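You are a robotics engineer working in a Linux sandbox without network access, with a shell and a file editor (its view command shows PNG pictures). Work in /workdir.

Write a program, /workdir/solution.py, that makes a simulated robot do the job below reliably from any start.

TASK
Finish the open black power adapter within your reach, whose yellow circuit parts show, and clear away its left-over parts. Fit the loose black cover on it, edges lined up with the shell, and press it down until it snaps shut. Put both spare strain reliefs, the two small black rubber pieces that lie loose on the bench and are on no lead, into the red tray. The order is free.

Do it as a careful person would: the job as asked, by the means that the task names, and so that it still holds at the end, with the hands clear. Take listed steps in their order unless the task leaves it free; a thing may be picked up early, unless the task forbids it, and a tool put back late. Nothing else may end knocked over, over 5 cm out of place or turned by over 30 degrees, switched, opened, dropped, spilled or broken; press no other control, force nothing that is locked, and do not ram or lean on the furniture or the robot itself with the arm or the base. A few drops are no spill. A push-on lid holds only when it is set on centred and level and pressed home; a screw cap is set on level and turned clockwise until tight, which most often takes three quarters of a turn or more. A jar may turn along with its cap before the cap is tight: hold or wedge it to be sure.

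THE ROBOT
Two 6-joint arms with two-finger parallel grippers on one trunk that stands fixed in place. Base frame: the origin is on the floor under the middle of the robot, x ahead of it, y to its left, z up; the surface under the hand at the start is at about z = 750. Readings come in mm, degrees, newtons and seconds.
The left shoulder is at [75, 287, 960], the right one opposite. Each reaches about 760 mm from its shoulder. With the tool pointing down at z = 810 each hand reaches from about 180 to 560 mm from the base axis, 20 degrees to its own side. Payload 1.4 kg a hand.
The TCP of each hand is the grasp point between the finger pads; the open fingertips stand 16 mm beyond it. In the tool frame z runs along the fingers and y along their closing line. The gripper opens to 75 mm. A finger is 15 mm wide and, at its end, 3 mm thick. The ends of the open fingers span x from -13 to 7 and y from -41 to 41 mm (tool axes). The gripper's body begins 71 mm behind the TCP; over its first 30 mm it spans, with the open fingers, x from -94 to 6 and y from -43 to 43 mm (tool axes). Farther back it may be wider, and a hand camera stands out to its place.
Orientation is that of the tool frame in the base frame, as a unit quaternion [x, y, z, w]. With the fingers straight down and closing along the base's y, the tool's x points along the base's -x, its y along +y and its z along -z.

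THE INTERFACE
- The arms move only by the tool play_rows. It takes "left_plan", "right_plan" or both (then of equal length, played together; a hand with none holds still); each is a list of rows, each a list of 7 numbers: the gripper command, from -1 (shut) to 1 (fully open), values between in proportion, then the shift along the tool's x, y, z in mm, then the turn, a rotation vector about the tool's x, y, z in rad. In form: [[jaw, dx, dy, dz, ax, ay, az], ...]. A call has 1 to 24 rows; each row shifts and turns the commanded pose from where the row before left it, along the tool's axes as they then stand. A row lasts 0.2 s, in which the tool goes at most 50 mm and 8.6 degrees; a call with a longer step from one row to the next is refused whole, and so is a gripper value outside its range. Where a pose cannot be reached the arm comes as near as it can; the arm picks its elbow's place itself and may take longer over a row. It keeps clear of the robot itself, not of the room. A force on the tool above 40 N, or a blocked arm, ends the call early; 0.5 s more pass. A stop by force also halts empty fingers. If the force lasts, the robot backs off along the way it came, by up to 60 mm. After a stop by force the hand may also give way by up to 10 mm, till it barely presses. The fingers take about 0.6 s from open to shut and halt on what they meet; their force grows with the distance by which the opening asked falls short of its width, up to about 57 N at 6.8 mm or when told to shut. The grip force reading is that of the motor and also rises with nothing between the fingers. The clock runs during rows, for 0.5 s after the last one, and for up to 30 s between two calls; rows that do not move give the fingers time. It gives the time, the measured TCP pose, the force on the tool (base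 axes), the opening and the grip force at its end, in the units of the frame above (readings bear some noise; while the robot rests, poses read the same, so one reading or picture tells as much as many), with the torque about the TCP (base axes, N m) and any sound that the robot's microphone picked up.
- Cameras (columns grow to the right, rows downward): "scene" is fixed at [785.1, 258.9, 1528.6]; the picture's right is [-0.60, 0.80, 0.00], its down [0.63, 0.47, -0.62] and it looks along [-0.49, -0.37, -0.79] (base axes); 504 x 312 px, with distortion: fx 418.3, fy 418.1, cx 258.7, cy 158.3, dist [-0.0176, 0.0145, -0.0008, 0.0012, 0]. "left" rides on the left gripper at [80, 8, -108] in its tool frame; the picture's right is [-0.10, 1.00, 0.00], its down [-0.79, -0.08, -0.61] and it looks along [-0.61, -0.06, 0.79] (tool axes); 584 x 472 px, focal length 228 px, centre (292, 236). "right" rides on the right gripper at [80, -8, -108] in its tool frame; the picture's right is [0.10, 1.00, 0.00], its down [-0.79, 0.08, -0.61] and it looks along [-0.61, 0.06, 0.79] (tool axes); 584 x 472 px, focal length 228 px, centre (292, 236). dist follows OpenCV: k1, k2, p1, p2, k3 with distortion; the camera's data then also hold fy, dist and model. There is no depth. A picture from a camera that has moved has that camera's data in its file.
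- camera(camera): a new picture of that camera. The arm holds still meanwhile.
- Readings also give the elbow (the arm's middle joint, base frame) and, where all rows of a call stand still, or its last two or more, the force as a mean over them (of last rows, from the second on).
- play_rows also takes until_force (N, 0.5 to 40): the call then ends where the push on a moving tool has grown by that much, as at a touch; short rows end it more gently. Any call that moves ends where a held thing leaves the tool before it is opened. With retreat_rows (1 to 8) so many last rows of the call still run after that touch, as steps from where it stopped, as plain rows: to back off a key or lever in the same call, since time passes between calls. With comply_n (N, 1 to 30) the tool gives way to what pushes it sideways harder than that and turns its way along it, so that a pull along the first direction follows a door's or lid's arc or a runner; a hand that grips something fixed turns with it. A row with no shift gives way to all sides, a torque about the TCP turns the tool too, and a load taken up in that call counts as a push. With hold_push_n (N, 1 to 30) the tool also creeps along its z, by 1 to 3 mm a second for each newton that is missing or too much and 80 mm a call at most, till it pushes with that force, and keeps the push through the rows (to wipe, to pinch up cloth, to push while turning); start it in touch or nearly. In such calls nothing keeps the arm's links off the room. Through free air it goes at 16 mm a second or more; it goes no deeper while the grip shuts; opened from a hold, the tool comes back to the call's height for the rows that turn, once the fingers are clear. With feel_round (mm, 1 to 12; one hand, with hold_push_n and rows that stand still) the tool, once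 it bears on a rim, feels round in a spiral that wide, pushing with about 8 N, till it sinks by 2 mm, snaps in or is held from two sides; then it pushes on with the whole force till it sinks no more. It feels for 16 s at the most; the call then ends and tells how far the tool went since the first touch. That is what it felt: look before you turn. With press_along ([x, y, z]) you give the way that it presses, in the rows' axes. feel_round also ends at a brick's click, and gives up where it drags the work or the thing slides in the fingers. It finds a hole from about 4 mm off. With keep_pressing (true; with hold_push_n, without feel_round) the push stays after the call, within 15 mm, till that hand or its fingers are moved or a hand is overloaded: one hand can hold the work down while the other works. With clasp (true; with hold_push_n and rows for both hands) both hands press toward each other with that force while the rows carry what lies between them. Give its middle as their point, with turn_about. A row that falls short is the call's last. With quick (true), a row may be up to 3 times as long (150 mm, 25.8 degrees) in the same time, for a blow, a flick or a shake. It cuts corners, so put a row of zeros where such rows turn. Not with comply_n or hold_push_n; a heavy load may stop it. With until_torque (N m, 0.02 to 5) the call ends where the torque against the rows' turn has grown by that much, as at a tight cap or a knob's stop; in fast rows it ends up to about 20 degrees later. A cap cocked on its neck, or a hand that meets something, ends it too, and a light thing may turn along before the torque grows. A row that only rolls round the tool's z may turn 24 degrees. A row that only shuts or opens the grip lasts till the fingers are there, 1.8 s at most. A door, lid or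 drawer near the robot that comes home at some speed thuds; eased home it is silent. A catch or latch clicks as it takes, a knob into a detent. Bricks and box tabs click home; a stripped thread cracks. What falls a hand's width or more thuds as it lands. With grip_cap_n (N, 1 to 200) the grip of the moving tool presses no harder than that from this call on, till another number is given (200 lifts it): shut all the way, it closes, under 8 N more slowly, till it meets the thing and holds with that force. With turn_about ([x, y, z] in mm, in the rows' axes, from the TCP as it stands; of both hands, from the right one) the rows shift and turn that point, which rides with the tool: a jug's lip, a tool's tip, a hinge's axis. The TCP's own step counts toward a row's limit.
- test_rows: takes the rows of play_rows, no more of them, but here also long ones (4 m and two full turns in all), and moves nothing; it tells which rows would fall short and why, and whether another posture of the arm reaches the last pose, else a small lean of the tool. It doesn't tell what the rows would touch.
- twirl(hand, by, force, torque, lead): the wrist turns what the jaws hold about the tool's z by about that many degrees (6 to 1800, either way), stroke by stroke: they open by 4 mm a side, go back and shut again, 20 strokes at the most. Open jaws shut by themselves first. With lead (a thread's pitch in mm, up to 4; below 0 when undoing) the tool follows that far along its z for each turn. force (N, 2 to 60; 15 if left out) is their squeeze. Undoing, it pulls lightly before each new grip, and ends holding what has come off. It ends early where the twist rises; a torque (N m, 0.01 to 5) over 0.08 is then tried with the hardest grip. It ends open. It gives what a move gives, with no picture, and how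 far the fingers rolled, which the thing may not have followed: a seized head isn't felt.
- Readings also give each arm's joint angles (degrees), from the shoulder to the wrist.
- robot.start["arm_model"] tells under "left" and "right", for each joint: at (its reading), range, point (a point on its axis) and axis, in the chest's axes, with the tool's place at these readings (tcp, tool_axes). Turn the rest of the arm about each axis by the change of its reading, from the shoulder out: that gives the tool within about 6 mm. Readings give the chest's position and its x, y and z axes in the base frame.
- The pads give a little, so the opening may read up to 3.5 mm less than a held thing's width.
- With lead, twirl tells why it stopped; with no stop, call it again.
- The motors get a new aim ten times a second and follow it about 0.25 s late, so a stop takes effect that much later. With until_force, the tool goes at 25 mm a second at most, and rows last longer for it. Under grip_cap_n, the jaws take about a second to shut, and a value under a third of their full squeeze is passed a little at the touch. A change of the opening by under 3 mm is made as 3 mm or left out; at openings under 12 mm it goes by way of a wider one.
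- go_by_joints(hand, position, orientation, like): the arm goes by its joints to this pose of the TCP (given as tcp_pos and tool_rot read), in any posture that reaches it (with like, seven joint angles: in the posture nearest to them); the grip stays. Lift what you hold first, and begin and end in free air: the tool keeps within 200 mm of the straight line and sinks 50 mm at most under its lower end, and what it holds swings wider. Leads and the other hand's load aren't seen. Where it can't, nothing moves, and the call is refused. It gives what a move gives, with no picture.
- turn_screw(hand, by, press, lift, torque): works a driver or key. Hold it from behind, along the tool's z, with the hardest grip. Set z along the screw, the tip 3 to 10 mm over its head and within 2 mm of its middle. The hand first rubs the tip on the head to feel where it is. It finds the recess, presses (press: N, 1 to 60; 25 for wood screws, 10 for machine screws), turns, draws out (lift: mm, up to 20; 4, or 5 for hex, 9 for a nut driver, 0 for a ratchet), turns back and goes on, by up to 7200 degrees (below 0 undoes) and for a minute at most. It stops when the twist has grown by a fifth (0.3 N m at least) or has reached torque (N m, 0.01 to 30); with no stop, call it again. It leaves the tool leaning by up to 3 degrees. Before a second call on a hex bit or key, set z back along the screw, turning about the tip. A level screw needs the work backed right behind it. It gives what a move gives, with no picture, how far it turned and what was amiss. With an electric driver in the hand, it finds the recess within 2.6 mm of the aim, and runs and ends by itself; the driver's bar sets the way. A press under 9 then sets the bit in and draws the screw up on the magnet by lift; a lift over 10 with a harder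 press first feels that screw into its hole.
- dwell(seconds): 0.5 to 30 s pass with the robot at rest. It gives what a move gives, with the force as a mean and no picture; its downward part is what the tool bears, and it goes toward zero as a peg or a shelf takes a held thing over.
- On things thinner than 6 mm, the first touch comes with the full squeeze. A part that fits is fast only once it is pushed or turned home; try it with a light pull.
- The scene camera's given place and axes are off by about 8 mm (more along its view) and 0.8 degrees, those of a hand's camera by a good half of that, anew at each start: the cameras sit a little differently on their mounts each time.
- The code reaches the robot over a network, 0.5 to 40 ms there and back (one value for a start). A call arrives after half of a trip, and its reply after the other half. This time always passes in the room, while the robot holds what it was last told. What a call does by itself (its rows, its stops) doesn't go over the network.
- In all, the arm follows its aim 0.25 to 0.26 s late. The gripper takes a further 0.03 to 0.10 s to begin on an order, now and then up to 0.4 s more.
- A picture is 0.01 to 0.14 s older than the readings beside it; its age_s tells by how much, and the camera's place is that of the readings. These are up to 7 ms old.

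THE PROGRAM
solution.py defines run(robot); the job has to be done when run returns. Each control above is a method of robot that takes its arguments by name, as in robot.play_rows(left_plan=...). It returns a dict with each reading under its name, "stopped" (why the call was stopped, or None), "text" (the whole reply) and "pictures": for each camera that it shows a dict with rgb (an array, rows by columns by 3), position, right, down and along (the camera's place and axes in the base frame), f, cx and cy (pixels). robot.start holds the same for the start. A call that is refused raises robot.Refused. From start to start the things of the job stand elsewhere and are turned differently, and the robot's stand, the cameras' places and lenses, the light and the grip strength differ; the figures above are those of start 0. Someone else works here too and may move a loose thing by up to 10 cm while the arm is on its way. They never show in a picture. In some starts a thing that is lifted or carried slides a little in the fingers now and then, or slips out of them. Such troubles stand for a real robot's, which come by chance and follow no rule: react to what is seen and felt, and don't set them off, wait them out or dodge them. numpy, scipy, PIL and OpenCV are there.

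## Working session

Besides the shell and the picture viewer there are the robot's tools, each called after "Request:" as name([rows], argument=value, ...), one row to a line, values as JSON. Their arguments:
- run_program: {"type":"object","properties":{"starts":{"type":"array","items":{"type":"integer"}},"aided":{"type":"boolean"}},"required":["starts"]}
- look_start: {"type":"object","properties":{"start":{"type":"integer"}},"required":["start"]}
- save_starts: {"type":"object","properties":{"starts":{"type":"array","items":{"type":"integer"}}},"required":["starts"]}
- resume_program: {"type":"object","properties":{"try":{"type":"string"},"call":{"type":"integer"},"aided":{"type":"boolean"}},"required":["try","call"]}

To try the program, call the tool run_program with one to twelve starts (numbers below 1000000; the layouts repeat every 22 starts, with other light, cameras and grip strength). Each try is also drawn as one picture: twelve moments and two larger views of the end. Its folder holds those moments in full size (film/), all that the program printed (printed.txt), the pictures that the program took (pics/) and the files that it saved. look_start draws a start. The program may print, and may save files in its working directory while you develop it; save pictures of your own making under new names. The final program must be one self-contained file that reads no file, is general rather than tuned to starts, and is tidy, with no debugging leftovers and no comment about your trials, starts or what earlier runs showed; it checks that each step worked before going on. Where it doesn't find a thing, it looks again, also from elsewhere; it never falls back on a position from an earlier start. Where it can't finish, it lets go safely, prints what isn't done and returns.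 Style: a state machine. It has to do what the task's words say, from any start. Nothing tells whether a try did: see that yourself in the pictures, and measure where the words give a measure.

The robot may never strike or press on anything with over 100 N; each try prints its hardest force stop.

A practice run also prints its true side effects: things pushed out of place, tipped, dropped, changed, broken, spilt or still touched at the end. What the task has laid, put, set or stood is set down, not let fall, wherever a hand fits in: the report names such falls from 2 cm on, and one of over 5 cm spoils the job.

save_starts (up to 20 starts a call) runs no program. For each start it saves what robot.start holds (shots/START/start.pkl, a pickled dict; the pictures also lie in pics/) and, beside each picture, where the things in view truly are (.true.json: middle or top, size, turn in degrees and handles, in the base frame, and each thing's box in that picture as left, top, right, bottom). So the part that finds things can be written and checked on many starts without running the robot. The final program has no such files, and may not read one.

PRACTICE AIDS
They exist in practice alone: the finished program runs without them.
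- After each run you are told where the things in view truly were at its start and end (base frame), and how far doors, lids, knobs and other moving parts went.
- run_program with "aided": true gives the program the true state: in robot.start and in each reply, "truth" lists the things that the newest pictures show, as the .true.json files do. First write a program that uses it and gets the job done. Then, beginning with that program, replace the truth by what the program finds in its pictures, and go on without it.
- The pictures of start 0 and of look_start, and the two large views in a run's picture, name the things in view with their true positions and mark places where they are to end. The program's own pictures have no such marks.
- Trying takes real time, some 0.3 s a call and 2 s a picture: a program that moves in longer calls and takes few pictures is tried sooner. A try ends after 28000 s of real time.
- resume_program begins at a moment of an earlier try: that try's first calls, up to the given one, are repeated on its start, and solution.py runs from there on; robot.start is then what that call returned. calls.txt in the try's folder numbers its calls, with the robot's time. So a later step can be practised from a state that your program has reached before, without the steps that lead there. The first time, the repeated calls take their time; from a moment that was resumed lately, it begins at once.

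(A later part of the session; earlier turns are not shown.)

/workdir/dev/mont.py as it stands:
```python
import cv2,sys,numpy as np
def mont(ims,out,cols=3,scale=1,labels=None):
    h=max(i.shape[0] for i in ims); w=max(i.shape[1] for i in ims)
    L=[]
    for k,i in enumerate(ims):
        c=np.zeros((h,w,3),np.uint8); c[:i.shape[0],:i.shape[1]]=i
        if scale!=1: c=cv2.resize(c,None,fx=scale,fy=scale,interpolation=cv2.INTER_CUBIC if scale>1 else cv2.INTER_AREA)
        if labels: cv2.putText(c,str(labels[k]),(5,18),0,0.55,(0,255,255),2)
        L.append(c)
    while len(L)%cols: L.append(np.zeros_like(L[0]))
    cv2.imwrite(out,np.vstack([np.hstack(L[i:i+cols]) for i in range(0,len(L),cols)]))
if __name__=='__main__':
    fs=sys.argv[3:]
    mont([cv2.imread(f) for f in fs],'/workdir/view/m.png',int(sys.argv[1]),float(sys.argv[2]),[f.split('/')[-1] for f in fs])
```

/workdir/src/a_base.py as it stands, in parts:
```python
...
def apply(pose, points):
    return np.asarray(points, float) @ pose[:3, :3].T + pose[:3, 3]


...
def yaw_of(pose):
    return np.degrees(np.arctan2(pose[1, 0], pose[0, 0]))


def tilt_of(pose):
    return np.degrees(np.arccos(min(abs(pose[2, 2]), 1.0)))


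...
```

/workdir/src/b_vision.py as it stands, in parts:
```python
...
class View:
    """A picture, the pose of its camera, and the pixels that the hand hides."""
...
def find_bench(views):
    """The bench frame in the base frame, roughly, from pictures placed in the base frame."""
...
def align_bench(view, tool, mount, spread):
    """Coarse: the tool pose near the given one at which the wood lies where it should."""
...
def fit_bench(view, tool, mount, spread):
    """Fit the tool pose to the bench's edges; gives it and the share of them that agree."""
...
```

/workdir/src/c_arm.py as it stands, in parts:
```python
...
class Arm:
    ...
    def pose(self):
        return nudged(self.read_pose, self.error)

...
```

View /workdir/start0/pics/000_scene.png

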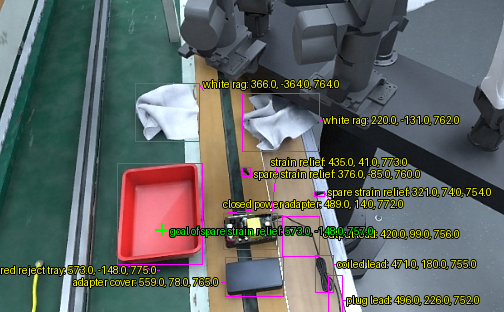

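```bash
cd /workdir && python3 dev/mont.py 2 1.3 shots/0/pics/000_left.png shots/0/pics/000_right.png shots/5/pics/000_left.png shots/5/pics/000_right.png && python3 -c "
import json
for c in ('scene',):
    d=json.load(open('shots/0/pics/000_%s.true.json'%c))
    for t in d['things']: print(t)
"; cat dev/t1.py dev/t2.py
```

```text
{'name': 'closed power adapter', 'centre': [489.0, 14.0, 772.0], 'size': [58.0, 104.0, 32.0], 'yaw': -133.0, 'tilt': 0, 'foot_top_z': [756.0, 788.0], 'box': [223, 213, 277, 249]}
{'name': 'spare strain relief', 'centre': [321.0, 74.0, 754.0], 'size': [10.0, 21.0, 10.0], 'yaw': -130.0, 'tilt': 9, 'foot_top_z': [748.0, 761.0], 'box': [314, 191, 324, 196]}
{'name': 'red reject tray', 'centre': [573.0, -148.0, 775.0], 'size': [200.0, 150.0, 50.0], 'yaw': -135.0, 'tilt': 0, 'foot_top_z': [750.0, 800.0], 'box': [117, 163, 202, 264]}
{'name': 'spare strain relief', 'centre': [376.0, -85.0, 760.0], 'size': [10.0, 21.0, 10.0], 'yaw': 163.0, 'tilt': 9, 'foot_top_z': [754.0, 767.0], 'box': [242, 167, 250, 176]}
{'name': 'white rag', 'centre': [220.0, -131.0, 762.0], 'corners': [[252.0, -194.0, 764.0], [297.0, -78.0, 764.0], [138.0, -41.0, 742.0], [146.0, -196.0, 757.0]], 'top_z': 795.0, 'own_corners': [[306.0, -111.0, 760.0], [252.0, -137.0, 753.0], [191.0, -226.0, 758.0], [138.0, -41.0, 742.0]], 'lies_open': 0.49, 'box': [242, 93, 319, 151]}
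{'name': 'strain relief', 'centre': [435.0, 41.0, 773.0], 'size': [10.0, 21.0, 10.0], 'yaw': -133.0, 'tilt': 0, 'foot_top_z': [769.0, 778.0], 'box': [271, 215, 282, 221]}
{'name': 'output lead', 'centre': [420.0, 99.0, 756.0], 'corners': [[428.0, 48.0, 773.0], [446.0, 153.0, 754.0], [446.0, 153.0, 754.0], [417.0, 59.0, 764.0]], 'top_z': 774.0, 'box': [282, 216, 319, 256]}
{'name': 'white rag', 'centre': [366.0, -364.0, 764.0], 'corners': [[363.0, -448.0, 755.0], [446.0, -328.0, 755.0], [365.0, -242.0, 751.0], [255.0, -400.0, 756.0]], 'top_z': 794.0, 'own_corners': [[446.0, -328.0, 755.0], [387.0, -353.0, 751.0], [265.0, -423.0, 753.0], [365.0, -242.0, 751.0]], 'lies_open': 0.4, 'box': [135, 83, 199, 141]}
{'name': 'coiled lead', 'centre': [471.0, 180.0, 755.0], 'size': [76.0, 21.0, 10.0], 'yaw': 47.0, 'tilt': 0, 'foot_top_z': [750.0, 760.0], 'box': [315, 255, 333, 292]}
{'name': 'plug lead', 'centre': [496.0, 226.0, 752.0], 'corners': [[469.0, 188.0, 754.0], [532.0, 257.0, 755.0], [532.0, 257.0, 755.0], [468.0, 193.0, 753.0]], 'top_z': 755.0, 'box': [328, 275, 342, 321]}
{'name': 'adapter cover', 'centre': [559.0, 78.0, 765.0], 'size': [58.0, 104.0, 19.0], 'yaw': -135.0, 'tilt': 0, 'foot_top_z': [756.0, 775.0], 'box': [225, 257, 283, 296]}
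{'name': 'barrel plug', 'centre': [547.0, 260.0, 755.0], 'size': [10.0, 28.0, 24.0], 'yaw': -135.0, 'tilt': 90, 'foot_top_z': [750.0, 760.0]}
from main import *
import pickle,json,time,sys
np.set_printoptions(precision=1,suppress=True,linewidth=200)
class R: pass
for s in range(0,40):
    r=R(); r.start=pickle.load(open(f'../shots/{s}/start.pkl','rb')); t0=time.time()
    arms=[Arm(r,h) for h in ('left','right')]
    B=find_bench([a.view_of(r.start['pictures'][a.side]) for a in arms])
    ad=[t['centre'] for c in ('scene','left') for t in json.load(open(f'../shots/{s}/pics/000_{c}.true.json'))['things'] if t['name']=='closed power adapter'][0]
    out=[]
    for a in arms:
        a.use_bench(B); v=a.place(a.view_of(r.start['pictures'][a.side])); m,sup=fit_mount([v],a.mount,a.opening)
        out+=[v.placed,a.error,round(fit_bench(v,a.pose,a.mount,np.array([3,0,3,1,1,1.]))[1],2),round(sup,2)]
    print(s,round(yaw_of(B)),round(apply(inv(B),ad)[0]),*out,round(time.time()-t0,1))
from off import *
ims=[]
for s in range(0,40,2):
    B,T,(v,w)=start_views(s)
    ad=apply(inv(B),[t['centre'] for t in T if t['name']=='closed power adapter'][0])
    for u in (v,w):
        tv=TopView(u,756); b=tv.valid&(((tv.x>-60)&(tv.x<-20))|((tv.x>20)&(tv.x<70)))
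        print(s,np.median(tv.rgb[b],0),end=' ')
    if s%4==2: print()
    tv=TopView(v,786); c=(ad[:2]-tv.origin).astype(int)
    im=tv.rgb*np.where(tv.valid,1,.5)[...,None]
    ims.append(bgr(im[c[0]-80:c[0]+80,max(0,c[1]-60):c[1]+160]))
B,T,V=old_views('005_start12')
print([(i,v.placed) for i,v in enumerate(V) if not v.placed])
ad=apply(inv(B),[t['centre'] for t in T if t['name']=='closed power adapter'][0])
for i in (0,5,11,14,16):
    v=V[i]; p,sup=fit_shape(v,SHELL,flat(ad[0],ad[1],756,2),[5,5,0,0,0,3],coarse=[4,8,0,0,0,2]); print(i,p[:3,3],yaw_of(p),sup,v.error)
    x,y=np.mgrid[-53:53:.667,-73:73:.667]; im=bgr(sample(v.rgb,v.project(apply(p,np.dstack([x,y,0*x+30])))))
    for k in range(-40,41,20): cv2.line(im,(0,int((k+53)*1.5)),(50,int((k+53)*1.5)),(255,0,255)); cv2.line(im,(int((k+73)*1.5),0),(int((k+73)*1.5),8),(255,0,255))
    ims.append(im)
mont(ims,'../view/m.png',5,1.5)
```

View /workdir/view/m.png

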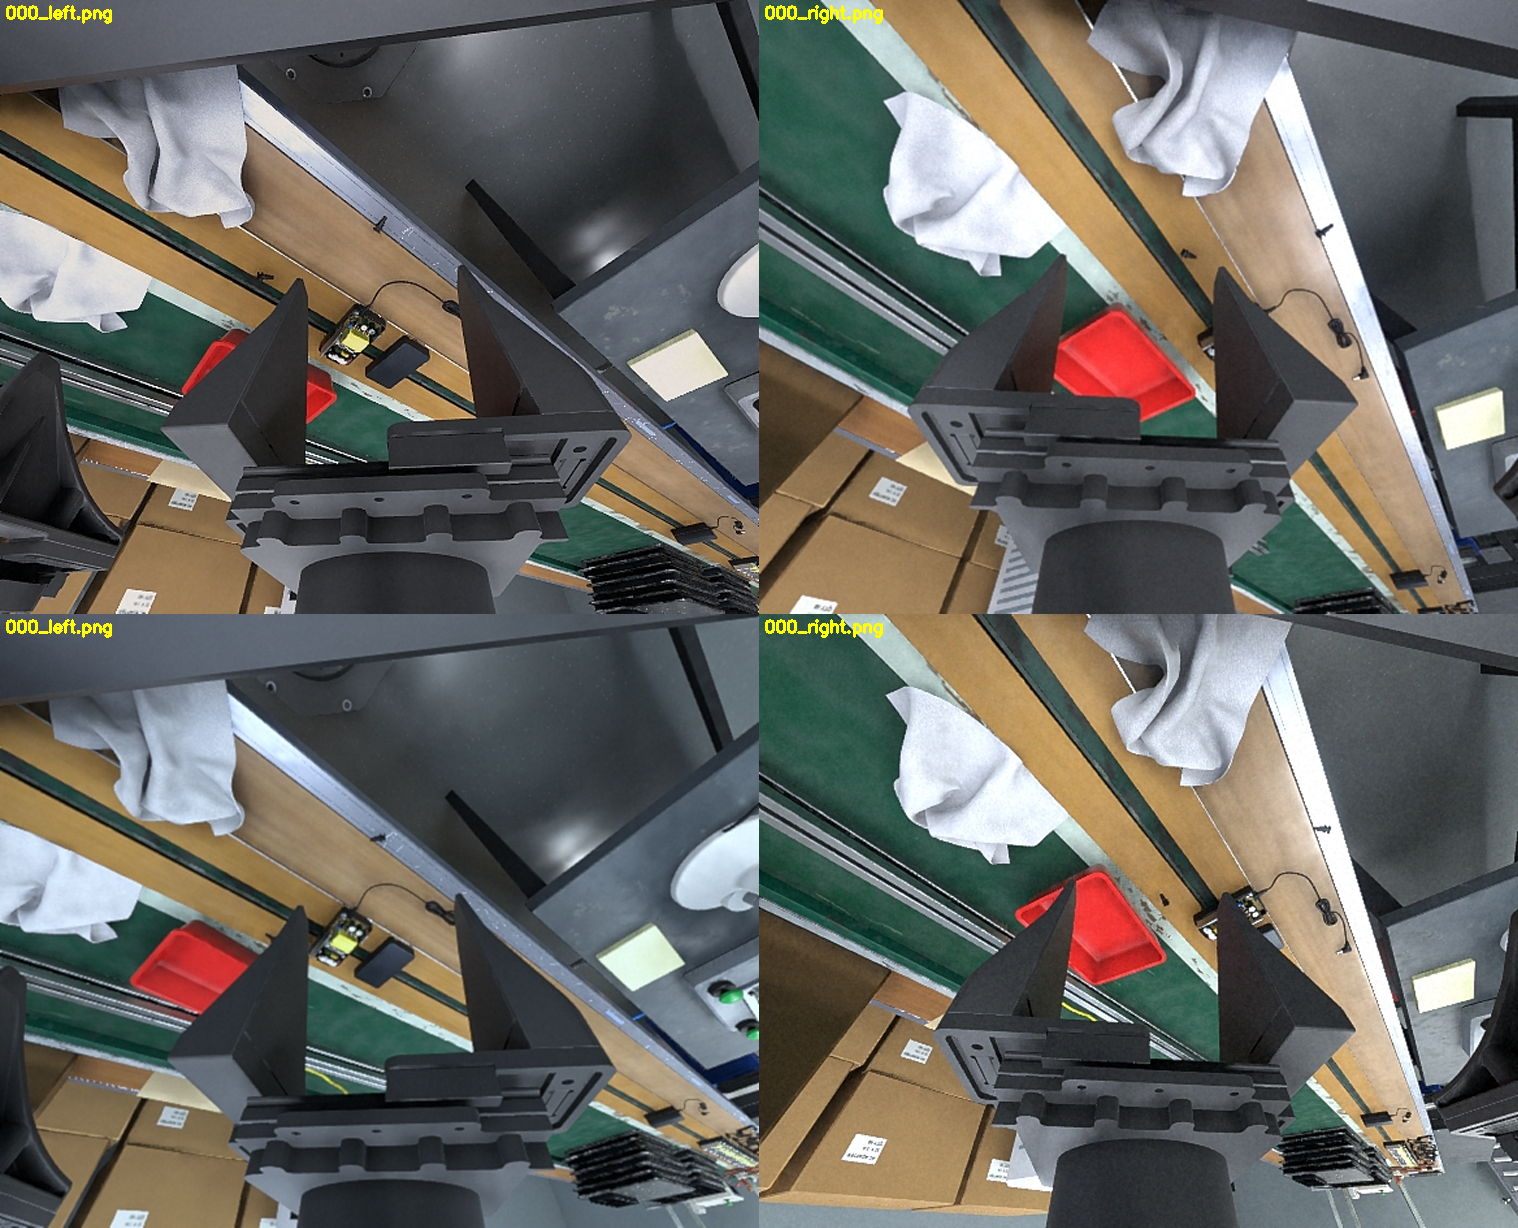

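```bash
cd /workdir/dev && cat > t3.py <<'EOF'
from off import *
ims=[]
for s in range(0,40):
    st=pickle.load(open(f'../shots/{s}/start.pkl','rb')); p=st['pictures']['scene']
    if s<2: print({k:v for k,v in p.items() if k!='rgb'})
    T=json.load(open(f'../shots/{s}/pics/000_scene.true.json'))['things']
    ad=[t['centre'] for t in T if t['name']=='closed power adapter'][0]
    v=View(p); B=find_bench([v]); base=v.pose.copy()
    sp=np.array([8,0,5,.7,.7,2.])
    t=align_bench(v,inv(B)@base,np.eye(4),sp); t,sh=fit_bench(v,t,np.eye(4),sp)
    C=base@inv(t)
    print(s,round(yaw_of(B)),round(apply(inv(B),ad)[0]),'|',round(yaw_of(C),1),round(tilt_of(C),1),apply(inv(C),ad),round(sh,2),np.round(p['dist'],3)[:2],np.array(p['position']))
    if s<12: ims.append(p['rgb'][:,:,::-1])
mont(ims,'../view/m.png',3,1)
EOF
python3 t3.py
```

```text
{'position': array([ 785.1,  258.9, 1528.6]), 'right': array([-0.6,  0.8,  0. ]), 'down': array([ 0.6,  0.5, -0.6]), 'along': array([-0.5, -0.4, -0.8]), 'f': 418.3, 'cx': 258.7, 'cy': 158.3, 'fy': 418.1, 'dist': array([-0.,  0., -0.,  0.,  0.]), 'model': 'radial', 'age_s': 0.089}
0 -46 -16 | -45.8 0.4 [-12.9 365.8 767.7] 0.76 [-0.  0.] [ 785.1  258.9 1528.6]
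{'position': array([1002.7,  165.5, 1387.3]), 'right': array([-0.4,  0.9,  0. ]), 'down': array([ 0.6,  0.3, -0.8]), 'along': array([-0.7, -0.3, -0.6]), 'f': 418.3, 'cx': 258.7, 'cy': 158.3, 'fy': 418.1, 'dist': array([-0.,  0., -0.,  0.,  0.]), 'model': 'radial', 'age_s': 0.088}
1 -45 -16 | -45.0 0.7 [-12.8 347.3 778.1] 0.0 [-0.  0.] [1002.7  165.5 1387.3]
2 -45 6 | -45.4 0.2 [  7.7 353.6 774.9] 0.83 [-0.  0.] [ 761.   383.4 1541.7]
3 -45 -6 | -44.9 0.2 [ -4.8 357.2 769.6] 0.74 [-0.  0.] [ 791.5  219.  1568.9]
4 -46 -27 | -45.3 0.4 [-23.9 364.2 776.7] 0.0 [-0.  0.] [ 100.5 -619.  1305. ]
5 -46 12 | -46.0 0.5 [ 11.2 368.1 763.2] 0.77 [-0.  0.] [ 875.6  208.6 1549. ]
6 -44 -9 | -44.4 0.7 [-14.1 396.6 778.1] 0.64 [-0.  0.] [ 471.8  704.2 1311.6]
7 -45 -16 | -45.0 0.3 [-14.7 302.2 776.3] 0.0 [-0.  0.] [ 906.8  285.6 1342.4]
8 -46 -15 | -45.3 0.5 [-13.7 360.9 769.4] 0.0 [-0.  0.] [ 903.2  411.  1469.4]
9 -45 -17 | -45.1 0.8 [-15.5 392.7 783.8] 0.0 [-0.  0.] [1209.2  343.2 1692.4]
10 -45 -34 | -44.7 0.5 [-33.8 348.4 776. ] 0.76 [-0.  0.] [ 743.2  392.8 1640.8]
11 -46 -3 | -46.0 0.2 [ -1.1 407.5 772.2] 0.73 [-0.  0.] [ 854.3  349.2 1492. ]
12 -45 -16 | -44.7 0.3 [-16.4 350.7 774.9] 0.73 [-0.  0.] [ 703.9  318.5 1539.4]
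13 -44 -18 | -43.9 0.3 [-17.2 394.2 774.1] 0.72 [-0.  0.] [ 307.3  501.9 1457.3]
14 -45 -24 | -44.7 0.5 [-21.5 302.  776.7] 0.0 [-0.  0.] [1087.8  148.5 1334.2]
15 -45 -6 | -45.7 0.2 [ -7.6 407.  771.1] 0.66 [-0.  0.] [ 720.3  307.  1545.8]
16 -45 -8 | -45.2 0.3 [-10.8 358.8 773.1] 0.8 [-0.  0.] [ 177.6  588.  1348.5]
17 -44 -7 | -43.9 1.0 [-13.3 406.3 757.7] 0.76 [-0.  0.] [1006.6  -27.  1464.7]
18 -45 2 | -45.1 0.4 [ -0.8 352.3 775.2] 0.0 [-0.  0.] [ 602.3  597.9 1389.7]
19 -44 -17 | -43.7 0.6 [-19.2 403.4 764.4] 0.0 [-0.  0.] [ 948.9  153.  1371.5]
20 -45 -24 | -45.2 0.1 [-22.6 358.  770.8] 0.7 [-0.  0.] [ 424.7  633.2 1381.2]
21 -45 -22 | -45.0 0.1 [-21.2 405.6 770.3] 0.0 [-0.  0.] [ 915.6  383.5 1407.1]
22 -45 -21 | -45.5 0.4 [-17.8 362.5 764.3] 0.71 [-0.  0.] [ 504.   456.3 1526.4]
23 -46 -26 | -45.1 0.3 [-22.2 354.4 772.8] 0.71 [-0.  0.] [ 481.6  491.6 1416.9]
24 -45 -18 | -45.0 0.0 [-15.4 355.7 772.5] 0.0 [-0.  0.] [1040.5  280.4 1362.6]
25 -45 -10 | -44.2 0.5 [-10.  349.1 780.3] 0.0 [-0.  0.] [ 800.5  309.4 1513.5]
26 -46 -7 | -45.3 0.6 [-11.3 350.4 779.1] 0.0 [-0.  0.] [ 511.1  663.1 1326. ]
27 -45 -18 | -44.8 0.3 [-15.1 356.5 770.6] 0.0 [-0.  0.] [ 529.7  643.8 1378.9]
28 -46 -19 | -46.0 0.5 [-21.2 406.3 777. ] 0.67 [-0.  0.] [ 439.5  687.3 1346.3]
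29 -45 -12 | -45.4 0.1 [-11.3 307.2 769.5] 0.73 [-0.  0.] [ 482.3  452.9 1484.8]
30 -45 -32 | -45.4 0.6 [-27.1 343.6 780.4] 1.0 [-0.  0.] [1056.7  279.  1784.9]
31 -45 -13 | -45.3 0.4 [-13.5 401.7 772.9] 0.0 [-0.  0.] [ 801.   351.7 1487.1]
32 -45 -18 | -45.5 0.3 [-18.2 353.5 773.3] 0.0 [-0.  0.] [ 803.8  396.8 1421.2]
33 -44 -17 | -43.9 0.7 [-13.6 391.8 777.9] 0.0 [-0.  0.] [ 871.3  380.7 1456.3]
34 -45 -24 | -44.8 0.5 [-27.2 349.4 777.2] 0.0 [-0.  0.] [ 652.5  548.4 1354.9]
35 -46 -20 | -45.5 0.3 [-17.9 414.6 768.2] 1.0 [-0.  0.] [1006.8  411.4 1833.2]
36 -45 -48 | -44.7 0.2 [-47.3 306.7 771.2] 0.0 [-0.  0.] [1175.   273.6 1745.6]
37 -45 -14 | -44.9 0.8 [-16.2 395.2 788.1] 0.0 [-0.  0.] [1211.1  702.9 1520.2]
38 -45 -8 | -45.4 0.7 [ -7.3 363.8 764.1] 0.71 [-0.  0.] [ 708.7  348.  1513. ]
39 -45 -18 | -44.8 0.1 [-17.  405.2 774.1] 0.0 [-0.  0.] [1015.6  276.7 1369.2]
```

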